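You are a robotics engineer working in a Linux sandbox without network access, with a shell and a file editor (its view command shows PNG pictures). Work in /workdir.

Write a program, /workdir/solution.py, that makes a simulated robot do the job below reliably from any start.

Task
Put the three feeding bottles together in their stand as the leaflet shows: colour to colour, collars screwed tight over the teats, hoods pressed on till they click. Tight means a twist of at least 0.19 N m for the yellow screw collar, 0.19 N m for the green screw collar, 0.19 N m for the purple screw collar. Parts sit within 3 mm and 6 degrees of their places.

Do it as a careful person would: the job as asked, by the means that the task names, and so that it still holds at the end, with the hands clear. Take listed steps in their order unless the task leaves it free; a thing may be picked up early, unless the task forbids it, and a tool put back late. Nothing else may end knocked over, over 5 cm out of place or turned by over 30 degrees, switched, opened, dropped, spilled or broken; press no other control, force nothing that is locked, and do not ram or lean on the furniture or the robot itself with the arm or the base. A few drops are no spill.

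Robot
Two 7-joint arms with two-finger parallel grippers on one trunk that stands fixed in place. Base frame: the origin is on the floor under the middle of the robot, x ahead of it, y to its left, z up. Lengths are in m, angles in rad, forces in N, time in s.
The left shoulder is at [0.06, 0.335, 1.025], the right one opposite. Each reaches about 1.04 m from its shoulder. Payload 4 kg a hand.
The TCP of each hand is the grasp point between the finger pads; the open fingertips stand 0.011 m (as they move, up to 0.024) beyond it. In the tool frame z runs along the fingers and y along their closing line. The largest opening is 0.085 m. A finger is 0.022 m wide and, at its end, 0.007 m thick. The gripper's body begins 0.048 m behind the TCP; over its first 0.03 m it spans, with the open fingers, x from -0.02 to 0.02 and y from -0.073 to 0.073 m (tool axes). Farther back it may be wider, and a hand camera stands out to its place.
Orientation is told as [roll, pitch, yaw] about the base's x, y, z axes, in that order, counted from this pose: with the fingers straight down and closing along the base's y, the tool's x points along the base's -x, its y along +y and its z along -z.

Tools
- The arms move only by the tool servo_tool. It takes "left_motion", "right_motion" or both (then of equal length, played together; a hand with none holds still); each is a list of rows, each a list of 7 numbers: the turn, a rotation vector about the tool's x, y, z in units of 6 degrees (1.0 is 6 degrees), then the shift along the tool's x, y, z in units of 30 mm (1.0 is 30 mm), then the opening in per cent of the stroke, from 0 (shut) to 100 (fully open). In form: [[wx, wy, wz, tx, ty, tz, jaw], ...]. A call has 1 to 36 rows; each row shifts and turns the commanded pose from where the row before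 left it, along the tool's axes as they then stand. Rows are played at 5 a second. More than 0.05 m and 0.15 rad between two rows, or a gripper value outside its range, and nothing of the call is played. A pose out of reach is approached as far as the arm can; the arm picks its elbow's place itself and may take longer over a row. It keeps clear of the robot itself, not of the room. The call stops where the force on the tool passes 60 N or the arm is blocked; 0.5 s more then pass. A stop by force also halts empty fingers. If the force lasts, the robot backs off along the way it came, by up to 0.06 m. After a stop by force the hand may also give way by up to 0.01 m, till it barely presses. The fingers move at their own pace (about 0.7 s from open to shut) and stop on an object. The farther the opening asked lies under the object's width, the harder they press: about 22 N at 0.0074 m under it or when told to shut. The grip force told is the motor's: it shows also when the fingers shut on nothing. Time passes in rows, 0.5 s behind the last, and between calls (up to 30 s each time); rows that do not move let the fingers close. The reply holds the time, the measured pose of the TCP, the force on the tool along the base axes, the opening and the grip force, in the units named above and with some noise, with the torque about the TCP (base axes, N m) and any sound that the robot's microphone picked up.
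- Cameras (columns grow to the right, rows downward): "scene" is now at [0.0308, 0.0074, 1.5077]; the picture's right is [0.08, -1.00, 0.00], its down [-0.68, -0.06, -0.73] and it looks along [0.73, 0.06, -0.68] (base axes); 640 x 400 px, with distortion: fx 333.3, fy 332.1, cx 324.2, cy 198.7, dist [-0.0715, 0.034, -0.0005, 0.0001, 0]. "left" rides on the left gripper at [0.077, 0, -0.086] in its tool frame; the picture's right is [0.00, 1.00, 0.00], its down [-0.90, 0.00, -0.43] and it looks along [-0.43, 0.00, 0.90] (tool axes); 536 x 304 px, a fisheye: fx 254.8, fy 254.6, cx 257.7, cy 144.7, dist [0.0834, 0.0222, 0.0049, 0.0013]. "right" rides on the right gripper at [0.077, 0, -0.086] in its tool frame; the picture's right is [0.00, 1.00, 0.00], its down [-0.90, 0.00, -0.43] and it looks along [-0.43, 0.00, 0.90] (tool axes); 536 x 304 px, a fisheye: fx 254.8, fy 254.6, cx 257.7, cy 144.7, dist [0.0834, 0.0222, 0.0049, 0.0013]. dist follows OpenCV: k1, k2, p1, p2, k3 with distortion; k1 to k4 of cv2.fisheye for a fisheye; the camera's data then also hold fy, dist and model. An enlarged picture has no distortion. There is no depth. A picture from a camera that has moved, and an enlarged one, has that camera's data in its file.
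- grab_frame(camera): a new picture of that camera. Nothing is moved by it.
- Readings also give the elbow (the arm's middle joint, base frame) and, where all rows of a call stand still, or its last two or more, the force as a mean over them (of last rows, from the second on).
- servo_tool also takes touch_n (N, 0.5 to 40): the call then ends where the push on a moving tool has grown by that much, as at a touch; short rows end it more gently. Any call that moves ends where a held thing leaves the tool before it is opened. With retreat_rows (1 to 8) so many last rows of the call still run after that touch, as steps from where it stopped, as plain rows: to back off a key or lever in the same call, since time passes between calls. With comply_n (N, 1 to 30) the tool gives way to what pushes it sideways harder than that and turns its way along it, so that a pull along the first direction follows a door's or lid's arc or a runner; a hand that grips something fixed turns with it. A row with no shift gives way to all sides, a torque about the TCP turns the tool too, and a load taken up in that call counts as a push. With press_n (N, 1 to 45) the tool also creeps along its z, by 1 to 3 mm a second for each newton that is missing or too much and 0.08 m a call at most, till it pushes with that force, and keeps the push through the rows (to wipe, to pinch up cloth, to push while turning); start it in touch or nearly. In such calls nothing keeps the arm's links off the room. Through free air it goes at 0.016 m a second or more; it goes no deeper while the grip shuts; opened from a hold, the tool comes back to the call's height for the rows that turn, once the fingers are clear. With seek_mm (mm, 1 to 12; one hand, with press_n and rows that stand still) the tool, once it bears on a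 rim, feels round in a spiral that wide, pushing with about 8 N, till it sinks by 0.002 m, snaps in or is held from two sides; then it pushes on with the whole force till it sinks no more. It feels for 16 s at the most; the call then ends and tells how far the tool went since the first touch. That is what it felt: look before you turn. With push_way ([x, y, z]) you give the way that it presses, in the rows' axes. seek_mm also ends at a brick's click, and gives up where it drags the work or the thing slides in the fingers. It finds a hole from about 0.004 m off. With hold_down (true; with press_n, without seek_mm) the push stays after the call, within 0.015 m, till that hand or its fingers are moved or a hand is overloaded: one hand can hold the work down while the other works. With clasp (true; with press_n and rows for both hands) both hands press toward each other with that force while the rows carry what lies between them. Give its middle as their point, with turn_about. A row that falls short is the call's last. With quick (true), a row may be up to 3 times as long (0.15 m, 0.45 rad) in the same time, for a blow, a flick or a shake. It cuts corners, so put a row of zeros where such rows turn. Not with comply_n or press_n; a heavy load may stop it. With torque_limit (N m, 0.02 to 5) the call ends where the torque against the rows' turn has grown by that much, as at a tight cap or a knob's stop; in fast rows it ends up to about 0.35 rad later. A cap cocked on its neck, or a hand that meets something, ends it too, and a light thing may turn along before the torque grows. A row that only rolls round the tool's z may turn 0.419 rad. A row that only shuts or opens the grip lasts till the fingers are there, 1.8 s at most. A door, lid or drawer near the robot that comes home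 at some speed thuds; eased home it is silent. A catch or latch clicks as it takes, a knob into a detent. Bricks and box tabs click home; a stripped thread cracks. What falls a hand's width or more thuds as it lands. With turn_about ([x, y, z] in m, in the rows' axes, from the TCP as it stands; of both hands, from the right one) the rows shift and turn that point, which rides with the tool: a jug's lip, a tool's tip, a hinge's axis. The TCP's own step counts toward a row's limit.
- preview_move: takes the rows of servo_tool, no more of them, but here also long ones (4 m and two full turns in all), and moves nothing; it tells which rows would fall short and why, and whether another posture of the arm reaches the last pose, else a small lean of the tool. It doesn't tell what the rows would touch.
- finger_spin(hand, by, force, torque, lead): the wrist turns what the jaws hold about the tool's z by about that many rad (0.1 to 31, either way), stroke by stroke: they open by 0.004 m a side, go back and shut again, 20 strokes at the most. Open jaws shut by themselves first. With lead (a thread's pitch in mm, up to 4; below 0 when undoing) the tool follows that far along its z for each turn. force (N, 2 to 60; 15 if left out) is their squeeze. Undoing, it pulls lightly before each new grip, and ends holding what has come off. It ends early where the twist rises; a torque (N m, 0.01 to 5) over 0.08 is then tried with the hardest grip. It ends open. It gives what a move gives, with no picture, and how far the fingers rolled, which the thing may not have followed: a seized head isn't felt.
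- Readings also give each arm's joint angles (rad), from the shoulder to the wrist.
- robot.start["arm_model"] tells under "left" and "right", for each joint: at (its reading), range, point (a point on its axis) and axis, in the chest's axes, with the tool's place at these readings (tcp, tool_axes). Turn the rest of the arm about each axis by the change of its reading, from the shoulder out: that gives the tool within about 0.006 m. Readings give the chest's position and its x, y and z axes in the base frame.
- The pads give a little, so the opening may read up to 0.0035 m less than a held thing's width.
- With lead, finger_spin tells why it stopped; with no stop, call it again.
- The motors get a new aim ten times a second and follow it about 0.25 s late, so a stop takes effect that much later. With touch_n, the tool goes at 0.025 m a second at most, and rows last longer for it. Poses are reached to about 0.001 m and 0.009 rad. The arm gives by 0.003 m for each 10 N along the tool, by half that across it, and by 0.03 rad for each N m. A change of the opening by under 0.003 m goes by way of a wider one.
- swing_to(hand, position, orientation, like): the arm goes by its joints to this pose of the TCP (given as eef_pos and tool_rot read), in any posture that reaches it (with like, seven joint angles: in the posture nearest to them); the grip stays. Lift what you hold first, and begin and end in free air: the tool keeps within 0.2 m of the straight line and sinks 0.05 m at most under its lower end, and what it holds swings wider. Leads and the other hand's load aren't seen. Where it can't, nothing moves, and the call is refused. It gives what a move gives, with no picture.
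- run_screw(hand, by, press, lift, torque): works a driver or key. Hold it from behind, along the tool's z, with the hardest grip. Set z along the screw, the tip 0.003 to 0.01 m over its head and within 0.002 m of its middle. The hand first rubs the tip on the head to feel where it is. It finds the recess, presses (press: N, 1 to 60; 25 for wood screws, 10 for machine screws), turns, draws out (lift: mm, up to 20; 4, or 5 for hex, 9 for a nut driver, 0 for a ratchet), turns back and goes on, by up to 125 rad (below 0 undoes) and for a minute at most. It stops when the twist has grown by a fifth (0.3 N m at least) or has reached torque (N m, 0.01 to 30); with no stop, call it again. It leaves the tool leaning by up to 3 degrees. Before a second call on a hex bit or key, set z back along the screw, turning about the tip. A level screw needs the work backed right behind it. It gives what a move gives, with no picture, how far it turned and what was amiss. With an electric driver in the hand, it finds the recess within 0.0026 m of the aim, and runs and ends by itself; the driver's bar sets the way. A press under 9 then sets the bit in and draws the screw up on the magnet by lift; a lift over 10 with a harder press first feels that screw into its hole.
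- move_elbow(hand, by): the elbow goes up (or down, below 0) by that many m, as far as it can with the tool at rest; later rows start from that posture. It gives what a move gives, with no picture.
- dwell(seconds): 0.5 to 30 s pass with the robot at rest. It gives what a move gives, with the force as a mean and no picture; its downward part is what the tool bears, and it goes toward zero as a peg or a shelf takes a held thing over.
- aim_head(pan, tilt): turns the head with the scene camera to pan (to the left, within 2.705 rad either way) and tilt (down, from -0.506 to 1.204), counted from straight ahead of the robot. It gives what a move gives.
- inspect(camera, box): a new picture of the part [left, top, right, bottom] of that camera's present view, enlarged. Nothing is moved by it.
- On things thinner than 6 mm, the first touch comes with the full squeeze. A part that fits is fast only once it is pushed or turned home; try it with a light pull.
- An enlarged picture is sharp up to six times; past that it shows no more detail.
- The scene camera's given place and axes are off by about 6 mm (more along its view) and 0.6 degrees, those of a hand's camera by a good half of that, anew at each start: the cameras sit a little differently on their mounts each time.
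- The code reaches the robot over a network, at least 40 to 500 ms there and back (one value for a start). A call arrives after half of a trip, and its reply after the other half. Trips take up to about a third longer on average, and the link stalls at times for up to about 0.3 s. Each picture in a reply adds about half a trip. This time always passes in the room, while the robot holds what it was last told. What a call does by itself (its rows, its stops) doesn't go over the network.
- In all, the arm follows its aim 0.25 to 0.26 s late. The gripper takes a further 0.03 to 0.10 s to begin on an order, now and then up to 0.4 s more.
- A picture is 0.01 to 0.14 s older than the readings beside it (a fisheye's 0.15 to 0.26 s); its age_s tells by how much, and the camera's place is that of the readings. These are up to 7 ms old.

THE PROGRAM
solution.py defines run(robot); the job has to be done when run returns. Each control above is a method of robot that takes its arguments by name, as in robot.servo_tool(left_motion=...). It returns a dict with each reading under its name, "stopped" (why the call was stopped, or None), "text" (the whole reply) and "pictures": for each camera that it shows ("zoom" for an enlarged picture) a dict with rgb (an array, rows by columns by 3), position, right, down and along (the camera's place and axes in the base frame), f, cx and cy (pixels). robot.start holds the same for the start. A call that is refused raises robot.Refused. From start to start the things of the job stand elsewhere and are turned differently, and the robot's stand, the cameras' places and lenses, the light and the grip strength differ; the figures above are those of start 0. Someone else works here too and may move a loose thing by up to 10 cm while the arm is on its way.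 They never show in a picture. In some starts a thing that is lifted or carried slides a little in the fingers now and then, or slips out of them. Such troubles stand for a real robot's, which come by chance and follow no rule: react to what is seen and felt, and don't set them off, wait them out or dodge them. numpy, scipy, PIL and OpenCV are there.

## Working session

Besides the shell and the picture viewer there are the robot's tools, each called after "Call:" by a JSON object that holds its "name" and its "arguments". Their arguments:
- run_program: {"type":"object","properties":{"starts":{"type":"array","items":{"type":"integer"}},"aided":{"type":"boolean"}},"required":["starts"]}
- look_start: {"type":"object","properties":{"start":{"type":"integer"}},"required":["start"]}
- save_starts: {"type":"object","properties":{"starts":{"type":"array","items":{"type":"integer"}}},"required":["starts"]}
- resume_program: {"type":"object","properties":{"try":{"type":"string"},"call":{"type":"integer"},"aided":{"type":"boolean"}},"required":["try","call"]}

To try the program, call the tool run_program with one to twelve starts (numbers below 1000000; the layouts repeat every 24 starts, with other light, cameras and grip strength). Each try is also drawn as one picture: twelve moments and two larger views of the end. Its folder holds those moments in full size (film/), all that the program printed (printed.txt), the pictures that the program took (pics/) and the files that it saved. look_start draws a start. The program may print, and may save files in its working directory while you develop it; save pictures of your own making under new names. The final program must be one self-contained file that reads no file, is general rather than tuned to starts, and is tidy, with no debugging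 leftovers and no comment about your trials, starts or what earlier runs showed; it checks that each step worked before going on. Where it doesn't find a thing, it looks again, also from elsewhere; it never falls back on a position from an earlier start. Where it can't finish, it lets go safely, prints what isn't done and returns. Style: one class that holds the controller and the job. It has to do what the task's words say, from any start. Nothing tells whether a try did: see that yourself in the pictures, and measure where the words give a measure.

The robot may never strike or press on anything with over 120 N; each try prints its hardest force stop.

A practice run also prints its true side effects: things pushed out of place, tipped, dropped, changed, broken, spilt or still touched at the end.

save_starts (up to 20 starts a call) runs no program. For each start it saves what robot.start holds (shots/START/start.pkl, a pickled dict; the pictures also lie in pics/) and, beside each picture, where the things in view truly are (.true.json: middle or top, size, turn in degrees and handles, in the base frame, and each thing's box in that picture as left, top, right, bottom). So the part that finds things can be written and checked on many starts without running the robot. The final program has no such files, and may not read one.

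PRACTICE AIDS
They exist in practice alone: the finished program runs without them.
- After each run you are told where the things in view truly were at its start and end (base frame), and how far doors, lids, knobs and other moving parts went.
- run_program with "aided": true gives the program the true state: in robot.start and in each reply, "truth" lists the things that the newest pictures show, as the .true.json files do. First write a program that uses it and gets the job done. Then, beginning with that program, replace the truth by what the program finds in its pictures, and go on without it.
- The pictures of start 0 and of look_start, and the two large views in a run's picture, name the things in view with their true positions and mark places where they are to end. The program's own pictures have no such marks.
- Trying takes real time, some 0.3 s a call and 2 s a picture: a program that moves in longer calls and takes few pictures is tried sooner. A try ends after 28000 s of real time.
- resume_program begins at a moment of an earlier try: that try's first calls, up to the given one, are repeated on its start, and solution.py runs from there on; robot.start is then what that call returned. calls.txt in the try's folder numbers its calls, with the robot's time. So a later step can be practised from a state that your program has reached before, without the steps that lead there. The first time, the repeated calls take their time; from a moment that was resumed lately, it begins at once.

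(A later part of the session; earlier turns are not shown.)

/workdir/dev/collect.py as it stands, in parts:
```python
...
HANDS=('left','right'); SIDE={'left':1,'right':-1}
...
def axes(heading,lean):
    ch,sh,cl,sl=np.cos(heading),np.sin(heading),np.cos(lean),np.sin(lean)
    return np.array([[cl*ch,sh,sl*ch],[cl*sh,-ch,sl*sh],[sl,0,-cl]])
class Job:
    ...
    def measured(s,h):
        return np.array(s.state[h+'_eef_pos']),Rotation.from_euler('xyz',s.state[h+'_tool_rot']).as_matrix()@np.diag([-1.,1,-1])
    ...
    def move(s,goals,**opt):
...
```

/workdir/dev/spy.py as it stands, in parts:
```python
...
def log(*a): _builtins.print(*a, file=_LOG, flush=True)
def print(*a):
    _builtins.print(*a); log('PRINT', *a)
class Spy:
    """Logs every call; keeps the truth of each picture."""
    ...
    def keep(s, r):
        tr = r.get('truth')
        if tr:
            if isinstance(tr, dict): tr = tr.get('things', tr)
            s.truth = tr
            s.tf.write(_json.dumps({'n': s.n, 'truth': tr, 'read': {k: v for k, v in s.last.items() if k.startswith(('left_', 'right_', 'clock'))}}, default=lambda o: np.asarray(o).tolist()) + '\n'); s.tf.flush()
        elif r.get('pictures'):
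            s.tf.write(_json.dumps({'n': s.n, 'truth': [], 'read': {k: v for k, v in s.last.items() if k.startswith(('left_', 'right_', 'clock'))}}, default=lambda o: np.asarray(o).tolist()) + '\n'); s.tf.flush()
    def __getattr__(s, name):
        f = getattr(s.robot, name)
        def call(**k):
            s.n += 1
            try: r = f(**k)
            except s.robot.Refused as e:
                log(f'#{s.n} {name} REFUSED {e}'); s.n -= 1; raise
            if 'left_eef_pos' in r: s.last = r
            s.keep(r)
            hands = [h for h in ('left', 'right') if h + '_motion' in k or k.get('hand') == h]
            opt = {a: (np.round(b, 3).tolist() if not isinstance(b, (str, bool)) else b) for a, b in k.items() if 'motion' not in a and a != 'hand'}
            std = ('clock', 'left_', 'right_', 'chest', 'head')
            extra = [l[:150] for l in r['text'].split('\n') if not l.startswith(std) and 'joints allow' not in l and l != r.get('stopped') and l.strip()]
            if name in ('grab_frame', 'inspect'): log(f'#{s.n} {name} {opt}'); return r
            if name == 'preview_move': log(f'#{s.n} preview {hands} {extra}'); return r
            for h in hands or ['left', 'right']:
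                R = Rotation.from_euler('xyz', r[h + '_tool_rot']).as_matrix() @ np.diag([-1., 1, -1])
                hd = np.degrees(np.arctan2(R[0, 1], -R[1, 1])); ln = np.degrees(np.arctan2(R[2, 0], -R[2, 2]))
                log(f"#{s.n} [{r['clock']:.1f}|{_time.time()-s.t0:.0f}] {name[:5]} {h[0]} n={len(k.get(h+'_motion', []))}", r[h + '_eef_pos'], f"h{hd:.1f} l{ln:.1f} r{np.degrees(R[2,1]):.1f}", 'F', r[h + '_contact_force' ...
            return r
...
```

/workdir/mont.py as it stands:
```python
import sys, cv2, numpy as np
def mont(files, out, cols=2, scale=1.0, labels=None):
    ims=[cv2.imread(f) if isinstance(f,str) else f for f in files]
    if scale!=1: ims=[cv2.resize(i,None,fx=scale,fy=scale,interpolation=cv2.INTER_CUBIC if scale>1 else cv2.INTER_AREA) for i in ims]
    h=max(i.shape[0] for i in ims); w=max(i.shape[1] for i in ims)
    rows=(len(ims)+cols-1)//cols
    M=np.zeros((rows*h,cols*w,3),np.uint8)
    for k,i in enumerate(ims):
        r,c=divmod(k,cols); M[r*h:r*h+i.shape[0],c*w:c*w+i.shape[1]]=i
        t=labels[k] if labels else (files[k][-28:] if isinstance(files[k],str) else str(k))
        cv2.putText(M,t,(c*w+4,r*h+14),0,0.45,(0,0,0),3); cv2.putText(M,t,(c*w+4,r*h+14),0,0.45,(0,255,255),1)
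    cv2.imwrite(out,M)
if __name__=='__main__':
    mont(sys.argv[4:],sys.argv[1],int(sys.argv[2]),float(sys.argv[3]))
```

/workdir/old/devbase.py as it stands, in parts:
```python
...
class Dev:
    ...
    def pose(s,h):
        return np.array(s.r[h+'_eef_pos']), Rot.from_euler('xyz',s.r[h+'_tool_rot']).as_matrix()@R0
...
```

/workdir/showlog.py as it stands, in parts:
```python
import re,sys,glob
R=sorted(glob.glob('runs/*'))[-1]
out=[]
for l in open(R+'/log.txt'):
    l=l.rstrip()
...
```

View /workdir/view/b.png

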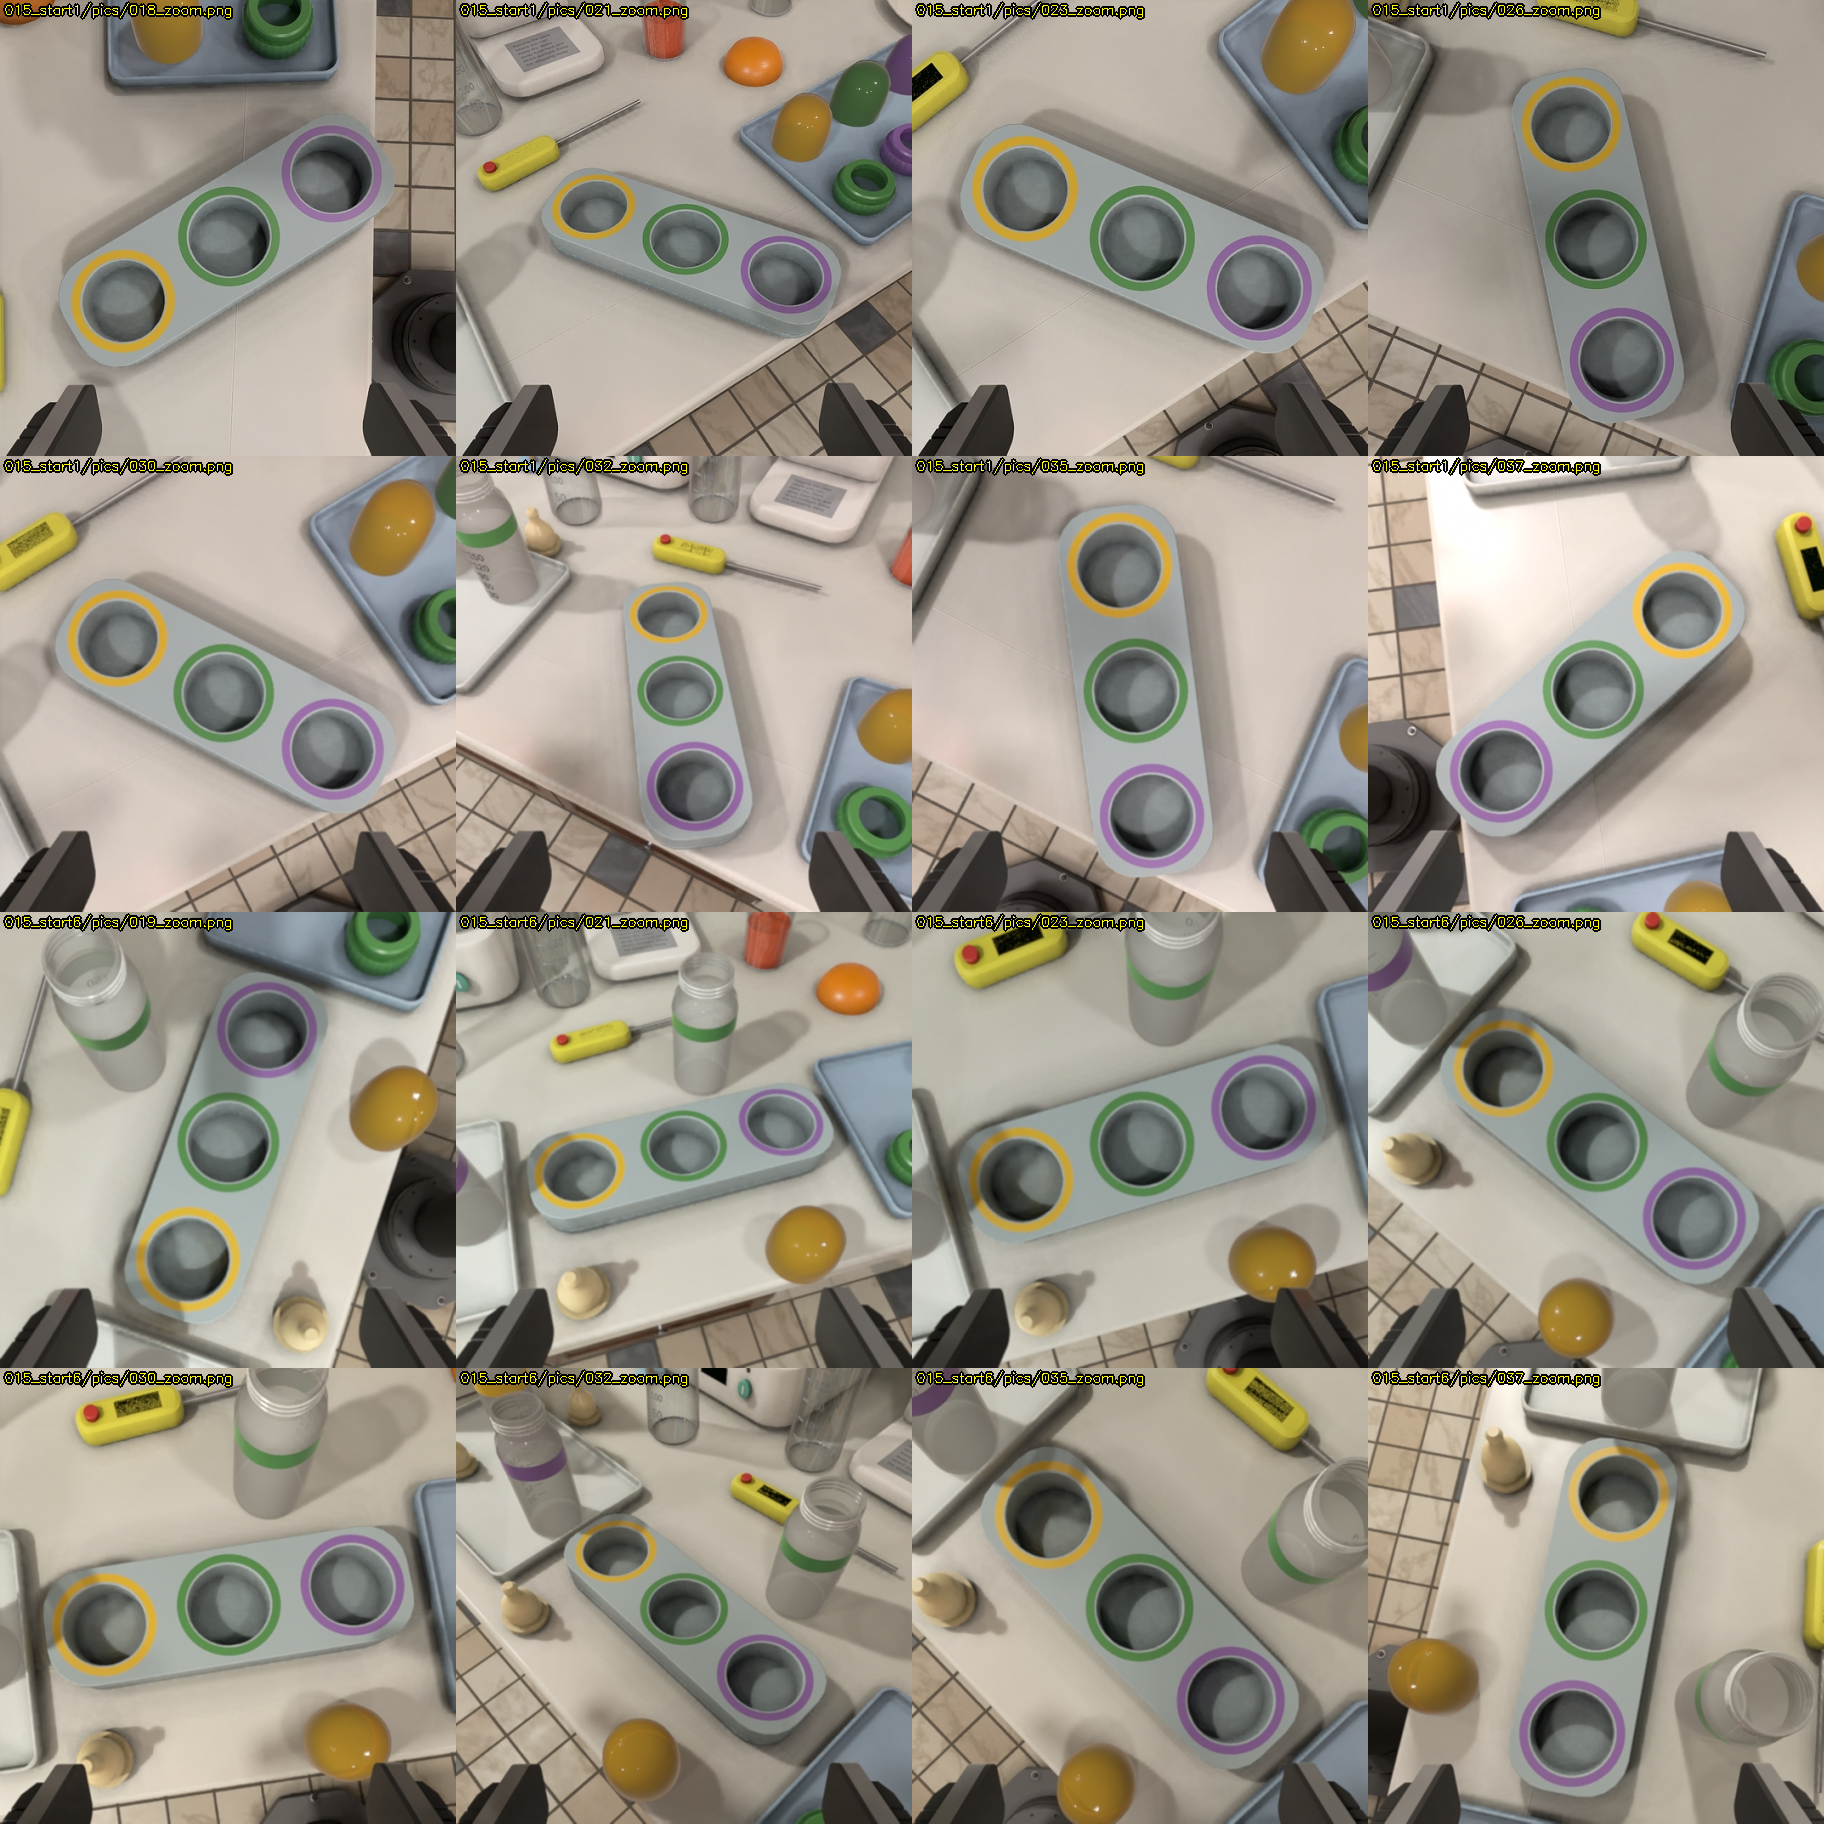

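```bash
cd /workdir; cat > dev/data.py <<'E'
import glob, json, os, numpy as np, cv2
from scipy.spatial.transform import Rotation
np.set_printoptions(precision=4, suppress=True, linewidth=200)
def load(run):
    """pictures of a run, in order, each with truth, readings and hand."""
    files=[f for f in sorted(glob.glob(f'/workdir/runs/{run}/pics/*.png'),key=lambda f:int(os.path.basename(f).split('_')[0])) if not os.path.basename(f).startswith('000')]
    T=[json.loads(l) for l in open(f'/workdir/runs/{run}/truth.jsonl')]
    T=[t for t in T if t['n']>0]
    assert len(T)==len(files),(run,len(T),len(files))
    out=[]
    for f,t in zip(files,T):
        d=json.load(open(f[:-3]+'json')); d['file']=f; d['rgb']=cv2.imread(f)[:,:,::-1].copy(); d['truth']=t['truth']; d['read']=t['read']; d['n']=t['n']
        d['hand']=min(('left','right'),key=lambda h:abs(np.linalg.norm(np.array(t['read'][h+'_eef_pos'])-d['position'])-0.1154))
        out.append(d)
    return out
E
cat > dev/t1.py <<'E'
import sys; sys.path.insert(0,'/workdir/dev')
from data import *
from scipy.optimize import least_squares
from scipy.ndimage import map_coordinates, gaussian_filter1d
CH={'yellow':np.array([.5,.5,-1]),'green':np.array([-.5,1,-.5]),'purple':np.array([.5,-1,.5])}
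def cam(d,m=np.zeros(6)):
    R=np.array([d['right'],d['down'],d['along']]).T
    return np.array(d['position'])+R@m[:3], R@Rotation.from_rotvec(m[3:]).as_matrix()
def proj(d,P,m=np.zeros(6)):
    c,R=cam(d,m); q=(P-c)@R
    return q[:,:2]/q[:,2:]*d['f']+[d['cx'],d['cy']]
A=np.linspace(0,2*np.pi,90,endpoint=False); U=np.c_[np.cos(A),np.sin(A),0*A]
def edges(d,col,c,r,sign,m,reach):
    im=d['rgb'].astype(float)@CH[col]
    p=proj(d,c+r*U,m); t=np.roll(p,-1,0)-np.roll(p,1,0); n=np.c_[t[:,1],-t[:,0]]; n/=np.linalg.norm(n,axis=1)[:,None]
    n*=np.sign(np.sum(n*(p-p.mean(0)),1))[:,None]
    s=np.arange(-reach-3,reach+3.01,0.5); q=p[:,None]+s[None,:,None]*n[:,None]
    g=-sign*gaussian_filter1d(map_coordinates(im,[q[...,1],q[...,0]],order=1,cval=np.nan),2.0,axis=1,order=1)
    g=np.nan_to_num(g); k=g[:,6:-6].argmax(1)+6; i=np.arange(len(k)); a,b,cc=g[i,k-1],g[i,k],g[i,k+1]
    off=s[k]+0.5*np.clip(0.5*(a-cc)/(a-2*b+cc-1e-9),-1,1); ok=b>0.4*np.median(b)
    return ok,p+off[:,None]*n,n
for run in sys.argv[1:]:
    D=[d for d in load(run) if 'zoom' in d['file']]
    st=[t for d in D for t in d['truth'] if 'stand' in t['name']][0]
    u=np.array([np.cos(np.radians(st['yaw'])),np.sin(np.radians(st['yaw'])),0]); c0=np.array(st['centre'])+[0,0,.015]
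    print(run,st['centre'],st['yaw'])
    for h in ('left','right'):
        DD=[d for d in D if d['hand']==h]
        x=np.r_[np.zeros(6),(c0-0.086*u),c0,(c0+0.086*u),0.030,0.036]
        for reach in (12,6,3):
            obs=[]
            for d in DD:
                for k,col in enumerate(CH):
                    for j,sign in ((0,-1),(1,1)):
                        obs.append((d,k,j,*edges(d,col,x[6+3*k:9+3*k],x[15+j],sign,x[:6],reach)))
            def res(x): return np.concatenate([np.sum((proj(d,x[6+3*k:9+3*k]+x[15+j]*U,x[:6])-q)*n,1)[ok] for d,k,j,ok,q,n in obs])
            s=least_squares(res,x,loss='cauchy',f_scale=reach/8,x_scale=1e-3); x=s.x
        print(' ',h,'mount mm',x[:3]*1e3,'deg',np.degrees(x[3:6]),'r',x[15:]*1e3,'med',np.median(abs(s.fun)).round(3))
        C=x[6:15].reshape(3,3); print('   ',(C*1e3).round(2).tolist(),np.linalg.norm(np.diff(C,axis=0),axis=1)*1e3)
        for d in DD:
            def r1(y): return np.concatenate([np.sum((proj(d,C[k]+np.r_[y,0]+x[15+j]*U,x[:6])-q)*n,1)[ok] for dd,k,j,ok,q,n in obs if dd is d])
            print('      view shift mm',(least_squares(r1,[0,0],loss='cauchy',f_scale=.4,x_scale=1e-3).x*1e3).round(2),end='')
        print()
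E
python3 dev/t1.py 015_start0 015_start1 015_start6 015_start9
```

```text
Traceback (most recent call last):
  File "/workdir/dev/t1.py", line 23, in <module>
    D=[d for d in load(run) if 'zoom' in d['file']]
                  ~~~~^^^^^
  File "/workdir/dev/data.py", line 9, in load
    assert len(T)==len(files),(run,len(T),len(files))
           ^^^^^^^^^^^^^^^^^^
AssertionError: ('015_start0', 31, 14)
```

```bash
cd /workdir; python3 - <<'E'
import re
s=open('dev/spy.py').read()
s=s.replace("""            s.truth = tr
            s.tf.write(_json.dumps({'n': s.n, 'truth': tr, 'read': {k: v for k, v in s.last.items() if k.startswith(('left_', 'right_', 'clock'))}}, default=lambda o: np.asarray(o).tolist()) + '\\n'); s.tf.flush()
        elif r.get('pictures'):
            s.tf.write(_json.dumps({'n': s.n, 'truth': [],""","""            s.truth = tr
        if r.get('pictures'):
            s.tf.write(_json.dumps({'n': s.n, 'truth': tr or [],""")
open('dev/spy.py','w').write(s)
s=open('dev/data.py').read()
s=s.replace("    T=[t for t in T if t['n']>0]\n","    import re\n    ns={int(m) for m in re.findall(r'#(\\d+) (?:grab_frame|inspect) \\{',open(f'/workdir/runs/{run}/log.txt').read())}\n    T=[t for t in T if t['n'] in ns]\n")
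open('dev/data.py','w').write(s)
E
python3 dev/t1.py 015_start0 015_start1 015_start6 015_start9
```

```text
015_start0 [0.61, 0.04, 0.915] -90.0
  left mount mm [ 3.8865 -2.3347 -0.5371] deg [-0.2519  0.0221 -0.7943] r [30.6301 36.3607] med 0.2
    [[608.21, 128.31, 931.5], [609.52, 40.04, 931.86], [610.63, -47.87, 932.58]] [88.2844 87.9146]
      view shift mm [-0.01 -0.19]      view shift mm [-0.04  0.01]      view shift mm [-0.1   0.39]      view shift mm [ 0.12 -0.09]
  right mount mm [ 1.8399 -2.1759  2.9926] deg [-0.0892 -0.4048 -0.6088] r [30.3425 36.1425] med 0.072
    [[608.82, 126.92, 930.78], [609.32, 39.42, 930.79], [609.81, -47.97, 930.77]] [87.4987 87.3909]
      view shift mm [ 0.02 -0.03]      view shift mm [ 0.01 -0.03]      view shift mm [-0.06  0.04]      view shift mm [0.03 0.  ]
015_start1 [0.647, -0.034, 0.915] -145.0
  left mount mm [-0.5927 -0.17   -4.501 ] deg [ 0.2241 -0.1095  0.2586] r [30.6459 36.6009] med 0.128
    [[719.74, 16.65, 931.68], [646.95, -33.63, 931.67], [574.2, -83.91, 931.62]] [88.4649 88.4352]
      view shift mm [-0.01  0.16]      view shift mm [ 0.03 -0.06]      view shift mm [ 0.14 -0.23]      view shift mm [-0.12  0.07]
  right mount mm [ 2.5092 -0.1363  3.1403] deg [ 0.0204 -0.1356 -0.9078] r [30.0031 35.6029] med 0.137
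    [[717.62, 17.29, 928.62], [647.05, -32.67, 929.09], [576.58, -82.57, 929.45]] [86.4669 86.3542]
      view shift mm [-0.09  0.07]      view shift mm [ 0.07 -0.02]      view shift mm [ 0.17 -0.02]      view shift mm [-0.13 -0.05]
015_start6 [0.56, 0.196, 0.915] -89.0
  left mount mm [ 0.3691  0.7607 -0.2074] deg [-0.4691 -0.1742  0.1557] r [30.5355 36.1085] med 0.146
    [[558.84, 283.94, 929.78], [559.82, 196.24, 929.81], [560.79, 108.56, 929.87]] [87.7094 87.6895]
      view shift mm [-0.01  0.13]      view shift mm [ 0.04 -0.01]      view shift mm [ 0.16 -0.33]      view shift mm [-0.1   0.06]
  right mount mm [ 0.6349 -1.7314 -2.5804] deg [ 0.4086 -0.228  -0.2442] r [31.0364 36.8301] med 0.14
    [[558.91, 285.65, 932.54], [560.67, 196.35, 932.71], [562.42, 107.11, 932.86]] [89.3152 89.2626]
      view shift mm [-0.1  -0.04]      view shift mm [0.04 0.04]      view shift mm [0.33 0.44]      view shift mm [-0.03 -0.11]
015_start9 [0.61, 0.14, 0.915] -90.0
  left mount mm [-0.6814 -4.4861 -4.1546] deg [-0.2958  0.526   0.6084] r [30.4741 36.2489] med 0.142
    [[611.32, 227.08, 930.77], [610.59, 139.37, 930.94], [609.88, 51.5, 930.91]] [87.7143 87.8653]
      view shift mm [0.07 0.01]      view shift mm [0.   0.08]      view shift mm [-0.15 -0.16]      view shift mm [0.04 0.06]
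  right mount mm [ 1.8604 -0.1157  0.3491] deg [ 0.0483 -0.0224 -0.1162] r [30.7323 36.5206] med 0.108
    [[611.32, 228.71, 930.03], [611.1, 140.2, 930.18], [610.82, 51.75, 930.44]] [88.5066 88.4553]
      view shift mm [-0.07 -0.03]      view shift mm [0.03 0.03]      view shift mm [0.1  0.17]      view shift mm [-0.02 -0.1 ]
```

```bash
cd /workdir; python3 - <<'E'
s=open('dev/t1.py').read()
s=s.replace("Rotation.from_rotvec(m[3:])","Rotation.from_rotvec(m[3:6])")
s=s.replace("return q[:,:2]/q[:,2:]*d['f']+[d['cx'],d['cy']]","return (q[:,:2]/q[:,2:]*(1+m[6])+m[7:9]*PP)*d['f']+[d['cx'],d['cy']]")
s=s.replace("x=np.r_[np.zeros(6),(c0-0.086*u),c0,(c0+0.086*u),0.030,0.036]","x=np.r_[np.zeros(6),(c0-0.088*u),c0,(c0+0.088*u),0.030,0.036,0,0,0]")
s=s.replace("x[:6]","np.r_[x[:6],x[17:]]").replace("x[15:]*1e3","x[15:17]*1e3,'f,c',x[17:]").replace("'mount mm'","'mount mm'")
s=s.replace("for run in sys.argv[1:]:","PP=float(sys.argv[1])\nfor run in sys.argv[2:]:").replace("print('      view shift mm',","print('  ',")
open('dev/t1.py','w').write(s)
E
python3 dev/t1.py 0 015_start0 015_start1 015_start6 015_start9;  python3 dev/t1.py 1 015_start0 015_start1 015_start6 015_start9
```

```text
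015_start0 [0.61, 0.04, 0.915] -90.0
  left mount mm [ 4.2182 -1.835  -0.5417] deg [-0.4771 -0.0728 -0.5333] r [31.4891 37.3802] f,c [-0.0305  0.      0.    ] med 0.188
    [[608.56, 130.74, 932.32], [609.48, 40.02, 932.57], [610.2, -50.33, 933.25]] [90.722  90.3572]
   [-0.02 -0.16]   [-0.04  0.  ]   [-0.07  0.38]   [ 0.12 -0.1 ]
  right mount mm [ 1.8259 -1.6146  3.0028] deg [-0.2383 -0.3425 -0.9197] r [31.0416 36.9763] f,c [-0.0251  0.      0.    ] med 0.059
    [[608.29, 128.96, 931.22], [609.3, 39.45, 931.29], [610.26, -49.94, 931.39]] [89.5151 89.3999]
   [ 0.01 -0.  ]   [ 0.   -0.02]   [-0.02  0.  ]   [0.01 0.01]
015_start1 [0.647, -0.034, 0.915] -145.0
  left mount mm [-0.6087  0.3836 -4.8887] deg [ 0.1008 -0.0702  0.0808] r [31.2712 37.3472] f,c [-0.0207  0.      0.    ] med 0.125
    [[721.04, 17.88, 932.06], [646.93, -33.65, 932.12], [572.86, -85.17, 932.15]] [90.2675 90.2243]
   [-0.    0.16]   [ 0.03 -0.05]   [ 0.13 -0.25]   [-0.12  0.08]
  right mount mm [2.5024 0.2183 2.4357] deg [-0.0463 -0.1276 -0.9128] r [30.3609 36.0262] f,c [-0.0113  0.      0.    ] med 0.129
    [[718.44, 17.9, 929.1], [647.05, -32.65, 929.5], [575.73, -83.16, 929.91]] [87.4758 87.3968]
   [-0.09  0.07]   [ 0.06 -0.02]   [ 0.18 -0.02]   [-0.13 -0.05]
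015_start6 [0.56, 0.196, 0.915] -89.0
  left mount mm [-0.2022  3.7062 -2.9695] deg [-0.8382 -0.2064  0.7062] r [32.9031 38.9153] f,c [-0.0693  0.      0.    ] med 0.147
    [[559.7, 290.71, 931.37], [559.84, 196.23, 931.27], [559.98, 101.75, 931.19]] [94.4726 94.4819]
   [0.02 0.13]   [ 0.03 -0.02]   [ 0.07 -0.3 ]   [-0.08  0.08]
  right mount mm [ 0.1353 -2.1384  0.5884] deg [-0.0261 -0.0157 -0.7246] r [31.9676 37.939 ] f,c [-0.043  0.     0.   ] med 0.167
    [[558.2, 288.28, 932.65], [560.75, 196.31, 932.97], [563.28, 104.4, 933.48]] [92.0141 91.9446]
   [-0.14 -0.06]   [0.05 0.05]   [0.24 0.37]   [-0.02 -0.12]
015_start9 [0.61, 0.14, 0.915] -90.0
  left mount mm [-0.9661 -5.6704 -3.2521] deg [0.0001 0.6428 0.2271] r [29.032  34.5361] f,c [0.0508 0.     0.    ] med 0.117
    [[610.66, 222.9, 929.78], [610.52, 139.33, 930.09], [610.37, 55.65, 930.23]] [83.5706 83.6851]
   [0.02 0.  ]   [0.03 0.09]   [-0.05 -0.08]   [0.01 0.02]
  right mount mm [ 1.7843 -0.1102  2.1409] deg [-0.2515  0.0695 -0.3843] r [31.5079 37.4436] f,c [-0.0335  0.      0.    ] med 0.109
    [[610.91, 230.92, 930.36], [611.12, 140.17, 930.52], [611.24, 49.49, 930.95]] [90.7515 90.6842]
   [-0.06 -0.01]   [0.04 0.02]   [0.09 0.09]   [-0.04 -0.11]
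015_start0 [0.61, 0.04, 0.915] -90.0
  left mount mm [ 5.0627 -1.9018 -2.9479] deg [-0.1712  0.3445  0.2273] r [31.3428 37.2225] f,c [-0.0177  0.0133 -0.0043] med 0.158
    [[609.8, 130.29, 932.49], [609.63, 40.15, 932.6], [609.41, -49.95, 932.91]] [90.1445 90.0977]
   [-0.1  -0.47]   [-0.03  0.03]   [-0.05  0.15]   [ 0.07 -0.05]
  right mount mm [ 1.9751 -2.0557  3.0494] deg [-0.2342 -0.2288 -0.7715] r [30.9292 36.8421] f,c [-0.0207  0.0031 -0.001 ] med 0.056
    [[608.51, 128.65, 930.81], [609.29, 39.45, 930.96], [610.03, -49.64, 931.18]] [89.1953 89.1005]
   [ 0.02 -0.01]   [-0.02  0.  ]   [-0.03 -0.01]   [0.02 0.02]
015_start1 [0.647, -0.034, 0.915] -145.0
  left mount mm [-0.7807 -2.5588 -1.5123] deg [0.1706 0.0652 0.2102] r [31.3547 37.4504] f,c [-0.0302  0.0023 -0.0128] med 0.139
    [[721.38, 17.95, 930.43], [646.93, -33.64, 930.55], [572.51, -85.1, 930.86]] [90.5721 90.4776]
   [0.01 0.13]   [ 0.04 -0.05]   [ 0.09 -0.23]   [-0.11  0.08]
  right mount mm [ 2.5595 -0.9613  4.4264] deg [-0.0104  0.0279 -0.6834] r [30.1854 35.815 ] f,c [-0.0109  0.004  -0.0039] med 0.132
    [[718.21, 17.38, 928.52], [647.04, -32.64, 928.98], [575.96, -82.59, 929.43]] [86.9832 86.8804]
   [-0.09  0.06]   [ 0.05 -0.01]   [ 0.17 -0.02]   [-0.11 -0.05]
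015_start6 [0.56, 0.196, 0.915] -89.0
  left mount mm [-0.441   1.5113 -0.5182] deg [-0.7763 -0.4096  0.5883] r [32.8631 38.8702] f,c [-0.0728 -0.0047 -0.0086] med 0.148
    [[559.47, 290.63, 930.52], [559.83, 196.22, 930.17], [560.13, 101.83, 929.96]] [94.4085 94.3943]
   [0.04 0.12]   [ 0.01 -0.06]   [ 0.04 -0.25]   [-0.07  0.11]
  right mount mm [ 0.1736 -3.5549  1.6802] deg [ 0.0142  0.1891 -0.356 ] r [31.8011 37.7417] f,c [-0.0391  0.0051 -0.005 ] med 0.161
    [[558.75, 287.87, 931.65], [560.72, 196.32, 932.09], [562.65, 104.83, 932.82]] [91.5815 91.5054]
   [-0.13 -0.07]   [0.03 0.07]   [0.23 0.35]   [-0.02 -0.12]
015_start9 [0.61, 0.14, 0.915] -90.0
  left mount mm [-1.5686 -3.8958 -4.6454] deg [-0.184   0.0349  0.1657] r [29.2052 34.7418] f,c [ 0.046  -0.0138  0.0092] med 0.105
    [[610.59, 223.45, 931.16], [610.51, 139.31, 931.03], [610.43, 55.2, 930.91]] [84.1387 84.1111]
   [0.03 0.01]   [-0.01  0.01]   [-0.02 -0.04]   [-0.    0.03]
  right mount mm [ 1.9282 -0.7048  2.0838] deg [-0.2801  0.2346 -0.2405] r [31.4876 37.4188] f,c [-0.0318  0.0039 -0.0017] med 0.114
    [[611.12, 230.89, 929.81], [611.1, 140.17, 930.14], [610.99, 49.52, 930.74]] [90.7202 90.6561]
   [-0.05 -0.02]   [0.02 0.03]   [0.09 0.08]   [-0.02 -0.09]
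```

```bash
cd /workdir; cat > dev/t2.py <<'E'
exec(open('/workdir/dev/t1.py').read().split("PP=float")[0]); PP=0
def stand(x,k): return np.array([x[6]+(k-1)*0.088*np.cos(x[8]),x[7]+(k-1)*0.088*np.sin(x[8]),0.9305])
FF=float(sys.argv[1])
for run in sys.argv[2:]:
    D=[d for d in load(run) if 'zoom' in d['file']]
    st=[t for d in D for t in d['truth'] if 'stand' in t['name']][0]
    print(run,st['centre'],st['yaw'])
    for h in ('left','right'):
        DD=[d for d in D if d['hand']==h]
        x=np.r_[np.zeros(6),st['centre'][:2],np.radians(st['yaw']),0.030,0.036,0]
        M=lambda x:np.r_[x[:6],x[11]*FF,0,0]
        for reach in (12,6,3):
            obs=[(d,k,j,*edges(d,col,stand(x,k),x[9+j],sign,M(x),reach)) for d in DD for k,col in enumerate(CH) for j,sign in ((0,-1),(1,1))]
            def res(x): return np.concatenate([np.sum((proj(d,stand(x,k)+x[9+j]*U,M(x))-q)*n,1)[ok] for d,k,j,ok,q,n in obs])
            s=least_squares(res,x,loss='cauchy',f_scale=reach/8,x_scale=1e-3); x=s.x
        print(' ',h,'mm',(x[:3]*1e3).round(2),'deg',np.degrees(x[3:6]).round(2),'stand',(x[6:8]*1e3).round(2),np.degrees(x[8]).round(2),'r',(x[9:11]*1e3).round(2),'f',x[11].round(4),'med',np.median(abs(s.fun)).round(3))
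        for d in DD:
            def r1(y): return np.concatenate([np.sum((proj(d,stand(x+np.r_[np.zeros(8),y[3],0,0,0],k)+y[:3]+x[9+j]*U,M(x))-q)*n,1)[ok] for dd,k,j,ok,q,n in obs if dd is d])
            y=least_squares(r1,[0,0,0,0],loss='cauchy',f_scale=.4,x_scale=1e-3)
            R=Rotation.from_euler('xyz',d['read'][h+'_tool_rot']).as_matrix()@np.diag([-1.,1,-1])
            if FF==0: print('      ',(y.x[:3]*1e3).round(2),np.degrees(y.x[3]).round(2),np.median(abs(y.fun)).round(3),'cam in tool',((d['position']-np.array(d['read'][h+'_eef_pos']))@R*1e3).round(1),(np.array(d['along'])@R).round(4),d['age_s'])
E
python3 dev/t2.py 0 015_start0 015_start6; python3 dev/t2.py 1 015_start0 015_start1 015_start6 015_start9
```

```text
015_start0 [0.61, 0.04, 0.915] -90.0
  left mm [ 3.61 -3.93  0.75] deg [-0.61 -0.02 -0.35] stand [609.52  40.09] -89.6 r [30.56 36.28] f 0.0 med 0.2
       [-0.04  0.14  0.77] -0.12 0.188 cam in tool [ 76.7   0.5 -87. ] [-0.429  -0.0014  0.9033] 0.215
       [ 0.08 -0.02 -0.03] -0.0 0.085 cam in tool [ 77.   -0.  -86.6] [-0.4303  0.0002  0.9027] 0.19
       [-0.09  0.5  -0.49] 0.04 0.139 cam in tool [ 76.4  -0.3 -86.4] [-0.4286  0.0001  0.9035] 0.197
       [ 0.12 -0.04 -0.35] 0.04 0.061 cam in tool [ 77.   -0.  -86.5] [-0.4303  0.0005  0.9028] 0.219
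  right mm [ 1.69 -2.1   1.44] deg [-0.15 -0.4  -0.47] stand [609.33  39.46] -89.82 r [30.53 36.37] f 0.0 med 0.086
       [-0.01 -0.01  0.11] 0.04 0.089 cam in tool [ 76.4   0.8 -86.8] [-0.4298  0.0001  0.903 ] 0.228
       [ 0.23  0.09 -0.29] 0.01 0.048 cam in tool [ 76.7  -0.1 -86.9] [-0.4305 -0.      0.9027] 0.208
       [-0.09  0.    0.15] -0.01 0.065 cam in tool [ 76.2  -0.6 -87.6] [-0.4289  0.0016  0.9033] 0.231
       [ 0.02  0.02 -0.06] -0.03 0.046 cam in tool [ 77.1  -0.9 -86.7] [-0.4303  0.0005  0.9026] 0.223
015_start6 [0.56, 0.196, 0.915] -89.0
  left mm [ 0.3   1.64 -1.51] deg [-0.31 -0.18  0.24] stand [559.8  196.25] -89.43 r [30.64 36.24] f 0.0 med 0.149
       [-0.01  0.16  0.25] 0.06 0.065 cam in tool [ 77.2  -0.3 -86.6] [-0.4306  0.0012  0.9025] 0.164
       [ 0.09 -0.02 -0.2 ] -0.01 0.064 cam in tool [ 77.1  -0.3 -86.2] [-0.4312  0.0015  0.9023] 0.171
       [ 0.21 -0.36 -0.03] -0.02 0.064 cam in tool [ 77.    0.3 -86.1] [-0.4304  0.0007  0.9027] 0.174
       [-0.03  0.13 -0.22] -0.07 0.066 cam in tool [ 77.2  -0.2 -86.2] [-0.4324 -0.      0.9017] 0.182
  right mm [ 0.81 -3.71  3.26] deg [ 0.12 -0.22 -0.49] stand [560.7 196.4] -88.61 r [30.59 36.31] f 0.0 med 0.28
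       [-0.15 -0.06 -0.22] 0.03 0.079 cam in tool [ 77.6   0.1 -85.8] [-0.4312  0.0011  0.9023] 0.169
       [ 0.35  0.34 -0.05] 0.1 0.152 cam in tool [ 78.    0.8 -86.2] [-0.4311  0.0015  0.9022] 0.167
       [0.14 0.16 0.22] 0.02 0.111 cam in tool [ 77.2   0.7 -86.5] [-0.4296 -0.      0.903 ] 0.179
       [-0.07 -0.23 -0.14] -0.07 0.14 cam in tool [ 76.7   1.  -86.8] [-0.4301 -0.0016  0.9027] 0.187
015_start0 [0.61, 0.04, 0.915] -90.0
  left mm [ 3.63 -3.71 -0.53] deg [-0.56 -0.01 -0.42] stand [609.53  40.08] -89.52 r [30.56 36.28] f 0.0047 med 0.196
  right mm [ 1.8  -2.5   3.62] deg [-0.24 -0.38 -0.67] stand [609.32  39.45] -89.61 r [30.54 36.37] f -0.0085 med 0.078
015_start1 [0.647, -0.034, 0.915] -145.0
  left mm [-1.02 -1.08 -4.64] deg [ 0.08 -0.09  0.57] stand [646.98 -33.67] -145.68 r [30.48 36.41] f 0.0087 med 0.186
  right mm [2.54 1.6  1.04] deg [ 0.17 -0.14 -0.85] stand [647.04 -32.64] -144.75 r [30.59 36.3 ] f -0.0156 med 0.13
015_start6 [0.56, 0.196, 0.915] -89.0
  left mm [0.33 1.15 1.48] deg [-0.42 -0.21  0.32] stand [559.81 196.26] -89.51 r [30.64 36.24] f -0.011 med 0.138
  right mm [ 0.89 -3.94  4.57] deg [ 0.07 -0.2  -0.67] stand [560.7 196.4] -88.43 r [30.59 36.31] f -0.0051 med 0.268
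015_start9 [0.61, 0.14, 0.915] -90.0
  left mm [-0.52 -4.58 -5.54] deg [-0.35  0.5   0.56] stand [610.62 139.32] -90.41 r [30.55 36.34] f 0.0033 med 0.134
  right mm [1.92 0.04 1.16] deg [ 0.15 -0.05 -0.05] stand [611.06 140.2 ] -90.21 r [30.58 36.33] f 0.0018 med 0.111
```

```bash
cd /workdir; cat >> dev/collect.py <<'E'
    def resync(s,h,hd0):
        p,R=s.aim[h]=s.measured(h); hd=np.arctan2(R[0,1],-R[1,1]); hd+=2*np.pi*np.round((hd0-hd)/2/np.pi)
        s.pose[h]=np.array([*p,hd,np.arctan2(R[2,0],-R[2,2])])
    def posture(s,h,pose,flip=False):
        m=np.array([1,SIDE[h],1]); R=axes(*pose[3:]); x,z=R[:,0]*m,R[:,2]*m
        w=np.array(pose[:3])*m-0.3095*z-[0.06,0.335,1.025]; d=np.linalg.norm(w); U,F=0.4208,0.3143
        b=np.arctan2(w[1],w[0]); el=np.arcsin(w[2]/d)
        up=el+np.arccos(np.clip((U*U+d*d-F*F)/(2*U*d),-1,1)); j4=np.arccos(np.clip((d*d-U*U-F*F)/(2*U*F),-1,1))
        f=np.array([np.cos(up-j4)*np.cos(b),np.cos(up-j4)*np.sin(b),np.sin(up-j4)]); n=np.array([-np.sin(b),np.cos(b),0]); dn=np.cross(n,f)
        sg=-1 if flip else 1
        j5=np.arctan2(sg*z@n,sg*z@dn); a=n*np.cos(j5)-dn*np.sin(j5)
        return np.array([-b,np.pi/2-up,0,j4,j5,sg*np.arccos(z@f),np.arctan2(-x@a,-x@np.cross(a,z))])
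    def swing(s,h,pose,flip):
        R=axes(*pose[3:]); like=s.posture(h,np.array(pose),flip); log('like',like)
        s.state=s.robot.swing_to(hand=h,position=[float(v) for v in pose[:3]],orientation=Rotation.from_matrix(R@np.diag([-1.,1,-1])).as_euler('xyz').tolist(),like=like.tolist())
        s.resync(h,pose[3])
E
cat > dev/c2.py <<'E'
def run(robot):
    robot=Spy(robot); j=Job(robot); r=np.radians
    j.move({h:[*j.pose[h][:2],max(1.22,j.pose[h][2]),*j.pose[h][3:]] for h in HANDS})
    j.move({h:[0.40,SIDE[h]*0.25,1.22,*j.pose[h][3:]] for h in HANDS})
    j.move({h:[0.44,SIDE[h]*0.33,1.20,0,0] for h in HANDS})
    for i in range(4): robot.dwell(seconds=0.5)
    # front view of the right hand
    j.move({'left':[0.45,0.12,1.20,r(-90),r(60)],'right':[0.45,-0.20,1.20,0,0]})
    j.move({'left':[0.45,0.10,1.20,r(-90),r(100)]})
    for hd in (90,45,0,-90):
        j.move({'right':[0.45,-0.20,1.20,r(hd),0]})
        for jaw in ((100,66) if hd==90 else (66,)):
            j.jaw['right']=jaw; j.move({'right':j.pose['right']}); robot.dwell(seconds=1); robot.inspect(camera='left',box=[178,10,338,170])
    j.move({'left':[0.45,0.2,1.20,r(-60),r(40)],'right':[0.42,-0.4,1.20,0,0]})
    j.move({'left':[0.44,0.33,1.20,0,r(10)]})
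    # holder postures
    for h,y in (('left',0.03),('right',0.10)):
        j.move({h:[0.46,y,1.17,0,r(20)]})
        j.swing(h,[0.42,y,1.13,0,r(78)],True)
        j.move({h:[0.40,y,1.0,0,r(78)]})
        j.move({h:[0.36,y,0.96,0,r(90)]})
        j.move({h:[0.36,y+SIDE[h]*-0.2,0.93,0,r(100)]})
        robot.dwell(seconds=1); robot.grab_frame(camera=h)
        for box in ([218,100,298,180],[160,100,240,180],[276,100,356,180]): robot.inspect(camera=h,box=box)
        j.move({h:[0.38,y,1.13,0,r(78)]})
        j.swing(h,[0.44,SIDE[h]*0.15,1.18,0,r(20)],False)
        j.move({h:[0.44,SIDE[h]*0.4,1.20,0,r(10)]})
E
cat dev/collect.py dev/spy.py dev/c2.py > solution.py
cat > dev/L.py <<'E'
import sys,re,glob
"""L.py run [from to] : compact log"""
run=sys.argv[1]; a,b=(int(sys.argv[2]),int(sys.argv[3])) if len(sys.argv)>3 else (0,10**9); opts=sys.argv[4] if len(sys.argv)>4 else ''
n=0
for l in open(glob.glob(f'/workdir/runs/{run}*/log.txt')[0]):
    m=re.match(r'#(\d+)',l); n=int(m[1]) if m else n
    if not a<=n<=b: continue
    if 'q' not in opts: l=re.sub(r' q \[[^\]]*\]','',l)
    if 't' not in opts: l=re.sub(r' T \[[^\]]*\]','',l)
    if 'f' not in opts: l=re.sub(r' F \[[^\]]*\]','',l)
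    l=l.replace(', ',' ').replace('servo ','').replace("'",'').replace('0.','.'); l=re.sub(r'\|\d+\]',']',l); l=re.sub(r' +',' ',l)
    print(l.rstrip()[:260])
E
```

```text
(no output)
```

Call:
{"name": "run_program", "arguments": {"starts": [8], "aided": true}}

```text
start 8: the program ran to its end; ended at 110 s after 56 calls; force stops 0; side effects: none; picture: runs/016_start8/film.png
truly, at the start (base frame, m): bottle stand middle [0.523, 0.028, 0.915], turned -89.0 degrees; yellow feeding bottle middle [0.684, 0.381, 0.954], turned 83.0 degrees; wide teat middle [0.48, 0.548, 0.922], turned 33.0 degrees; green feeding bottle middle [0.604, 0.311, 0.958], turned -107.0 degrees; wide teat middle [0.506, 0.399, 0.926], turned -139.0 degrees; purple feeding bottle middle [0.602, 0.418, 0.958], turned -70.0 degrees; wide teat middle [0.529, 0.273, 0.926], turned 8.0 degrees; yellow screw collar middle [0.53, -0.344, 0.914], turned 81.0 degrees; yellow bottle hood middle [0.637, 0.015, 0.923], turned -40.0 degrees; green screw collar middle [0.514, -0.166, 0.914], turned -90.0 degrees; green bottle hood middle [0.591, -0.242, 0.927], turned -105.0 degrees; purple screw collar middle [0.514, -0.252, 0.914], turned -90.0 degrees; purple bottle hood middle [0.602, -0.338, 0.927], turned -90.0 degrees; collar tray middle [0.558, -0.252, 0.906], turned -90.0 degrees; bottle tray middle [0.558, 0.332, 0.906], turned -90.0 degrees; squeezed orange peel middle [0.735, -0.2, 0.913], turned -90.0 degrees
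truly, at the end (base frame, m): bottle stand middle [0.523, 0.028, 0.915], turned -89.0 degrees; yellow feeding bottle middle [0.684, 0.381, 0.954], turned 83.0 degrees; wide teat middle [0.48, 0.548, 0.922], turned 33.0 degrees; green feeding bottle middle [0.604, 0.311, 0.958], turned -107.0 degrees; wide teat middle [0.506, 0.399, 0.926], turned -139.0 degrees; purple feeding bottle middle [0.602, 0.418, 0.958], turned -70.0 degrees; wide teat middle [0.529, 0.273, 0.926], turned 8.0 degrees; yellow screw collar middle [0.53, -0.344, 0.914], turned 81.0 degrees; yellow bottle hood middle [0.637, 0.015, 0.923], turned -40.0 degrees; green screw collar middle [0.514, -0.166, 0.914], turned -90.0 degrees; green bottle hood middle [0.591, -0.242, 0.927], turned -105.0 degrees; purple screw collar middle [0.514, -0.252, 0.914], turned -90.0 degrees; purple bottle hood middle [0.602, -0.338, 0.927], turned -90.0 degrees; bottle tray middle [0.558, 0.332, 0.906], turned -90.0 degrees; collar tray middle [0.558, -0.252, 0.906], turned -90.0 degrees; orange half middle [0.68, -0.488, 0.922], turned -90.0 degrees
truly, parts that move: formula water dispenser amount dial turns from 0 (shut) to 110 (open) degrees: 0 at the start, 0 to 0 on the way, 0 at the end; dishwasher power button slides from 0 (shut) to 2 (open) mm: -0 at the start, -0 to -0 on the way, -0 at the end; probe thermometer power button slides from 0 (shut) to 2 (open) mm: -0 at the start, -0 to -0 on the way, -0 at the end
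```

```bash
cd /workdir; python3 dev/L.py 016 3 9 | grep ' l '; python3 dev/L.py 016 28 99 q | grep -v inspect; python3 - <<'E'
import glob
from mont import mont
mont(sorted(glob.glob(f'runs/016_start8/pics/*.png'))[3:],'view/b.png',4,0.85)
E
```

```text
#3 [8.2] l n=24 [.4402 .3301 1.1996] h-.1 l.0 r.1 o .0854 g .1
#4 [9.2] dwell l n=0 [.44 .3301 1.1997] h-.1 l.0 r.1 o .0854 g .0 {seconds: .5}
#5 [1.3] dwell l n=0 [.4401 .33 1.1996] h-.1 l.0 r.1 o .0854 g .0 {seconds: .5}
#6 [11.3] dwell l n=0 [.4401 .3301 1.1996] h-.1 l.0 r.1 o .0854 g .0 {seconds: .5}
#7 [12.4] dwell l n=0 [.44 .33 1.1996] h-.1 l.0 r.1 o .0854 g .0 {seconds: .5}
#8 [16.0] l n=15 [.4496 .1201 1.198] h-9.0 l6.1 r-.2 o .0854 g .0
#9 [17.8] l n=6 [.4502 .1002 1.1996] h-89.7 l99.9 r-.2 o .0854 g .1
#29 [44.8] l n=13 [.4495 .2003 1.1987] h-59.7 l39.9 r-.1 o .0854 g .1 q [-.09 -.05 .05 1.65 -.66 1.3 1.29]
#29 [44.8] r n=13 [.418 -.4002 1.1997] h.0 l-.1 r-.1 o .0566 g .1 q [-.15 .14 .06 1.22 -.01 1.79 .21]
#30 [47.3] l n=10 [.4396 .3315 1.1983] h-.0 l1.0 r.1 o .0854 g .0 q [-.12 .04 -.11 1.34 .0 1.58 .0]
#31 [5.3] l n=8 [.4596 .0304 1.1682] h-.1 l19.9 r-.1 o .0854 g .1 q [.5 .29 -.42 1.22 .39 1.45 -.9]
like [ 1.3852 .2526 . 2.1778 -1.5697 -1.2919 .7307]
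#32 [59.6] swing l n=0 [.4204 .0298 1.1304] h-.1 l78.2 r.2 o .0854 g .1 q [1.34 .24 -.05 2.19 -1.55 -1.3 .72] {position: [.42 .03 1.13] orientation: [.0 1.361 3.142] like: [1.385 .253 .0 2.178 -1.57 -1.292 .731]}
#33 [61.0] l n=4 [.3992 .0303 .9992] h-.0 l77.9 r-.1 o .0854 g .0 q [1.42 .6 -.04 2.34 -1.49 -1.36 .21]
#34 [62.2] l n=3 [.3587 .0306 .961] h.1 l9.0 r-.3 o .0854 g .1 q [1.59 .94 -.01 2.33 -1.6 -1.58 -.12]
#35 [63.9] l n=6 [.36 -.1695 .9304] h.3 l99.8 r-.3 o .0854 g .0 q [1.63 1.21 .09 1.59 -1.57 -1.67 .36]
#36 [65.5] dwell l n=0 [.3601 -.1696 .9304] h.2 l99.8 r-.2 o .0854 g .0 q [1.63 1.21 .09 1.59 -1.57 -1.67 .35] {seconds: 1}
#36 [65.5] dwell r n=0 [.4185 -.4 1.1995] h.0 l-.1 r-.1 o .0566 g .1 q [-.15 .14 .06 1.22 -.01 1.79 .21] {seconds: 1}
#37 grab_frame {camera: left}
#41 [68.1] l n=8 [.3804 .0305 1.1305] h.1 l77.7 r-.4 o .0854 g .1 q [1.48 .23 -.03 2.2 -1.66 -1.38 .73]
like [ .5936 .0415 . 1.4484 .1968 1.3626 -.6063]
#42 [76.7] swing l n=0 [.4401 .1504 1.1797] h-.0 l2.0 r.0 o .0854 g .1 q [.77 .03 .21 1.46 .18 1.36 -.58] {position: [.44 .15 1.18] orientation: [.0 .349 3.142] like: [.594 .041 .0 1.448 .197 1.363 -.606]}
#43 [78.7] l n=7 [.4402 .4004 1.2] h-.3 l1.0 r.3 o .0854 g .0 q [.33 .05 .6 1.33 -.08 1.6 .26]
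#44 [82.0] r n=13 [.4595 .1008 1.1688] h-.2 l2.1 r-.1 o .0566 g .1 q [.86 .55 -.26 .79 .44 1.63 -1.01]
like [ 1.4399 .4898 . 1.779 -1.6503 -1.3373 .8959]
#45 [91.9] swing r n=0 [.4199 .1001 1.1304] h.2 l78.1 r-.1 o .0566 g .0 q [1.42 .48 -.02 1.8 -1.64 -1.34 .88] {position: [.42 .1 1.13] orientation: [.0 1.361 3.142] like: [1.44 .49 .0 1.779 -1.65 -1.337 .896]}
#46 [93.2] r n=4 [.3995 .0984 1.0002] h-.2 l78.0 r-.1 o .0566 g .1 q [1.47 .73 -.02 1.91 -1.6 -1.36 .52]
#47 [94.4] r n=3 [.3608 .0989 .9597] h-.1 l89.9 r.3 o .0566 g .1 q [1.61 .97 .03 1.91 -1.6 -1.56 .27]
#48 [95.8] r n=6 [.3605 .2254 .9403] h-.3 l96.3 r.1 o .0566 g .0 q [1.63 1.2 .08 1.39 -1.58 -1.62 .55] ["right hand out of reach approached as far as the arm can: row 4 (row 4: the arm would meet the robots body; short by .035 m and .035 rad)"]
#49 [97.3] dwell l n=0 [.4401 .4001 1.2] h-.2 l1.0 r.2 o .0854 g .1 q [.33 .05 .6 1.34 -.08 1.6 .26] {seconds: 1}
#49 [97.3] dwell r n=0 [.3608 .2254 .9407] h-.1 l96.2 r.1 o .0566 g .0 q [1.63 1.2 .08 1.4 -1.58 -1.61 .55] {seconds: 1}
#50 grab_frame {camera: right}
#54 [99.7] r n=7 [.3805 .0994 1.1301] h.4 l77.9 r-.0 o .0566 g .0 q [1.5 .47 -.04 1.82 -1.69 -1.41 .87]
like [ .5936 .0415 . 1.4484 .1968 1.3626 -.6063]
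#55 [108.5] swing r n=0 [.4398 -.1504 1.1797] h-.1 l19.9 r-.0 o .0566 g .1 q [.71 .03 .14 1.46 .18 1.36 -.58] {position: [.44 -.15 1.18] orientation: [.0 .349 3.142] like: [.594 .041 .0 1.448 .197 1.363 -.606]}
#56 [11.4] r n=7 [.4411 -.4006 1.2004] h.2 l1.0 r.0 o .0566 g .0 q [.27 .05 .54 1.33 -.07 1.6 .26]
```

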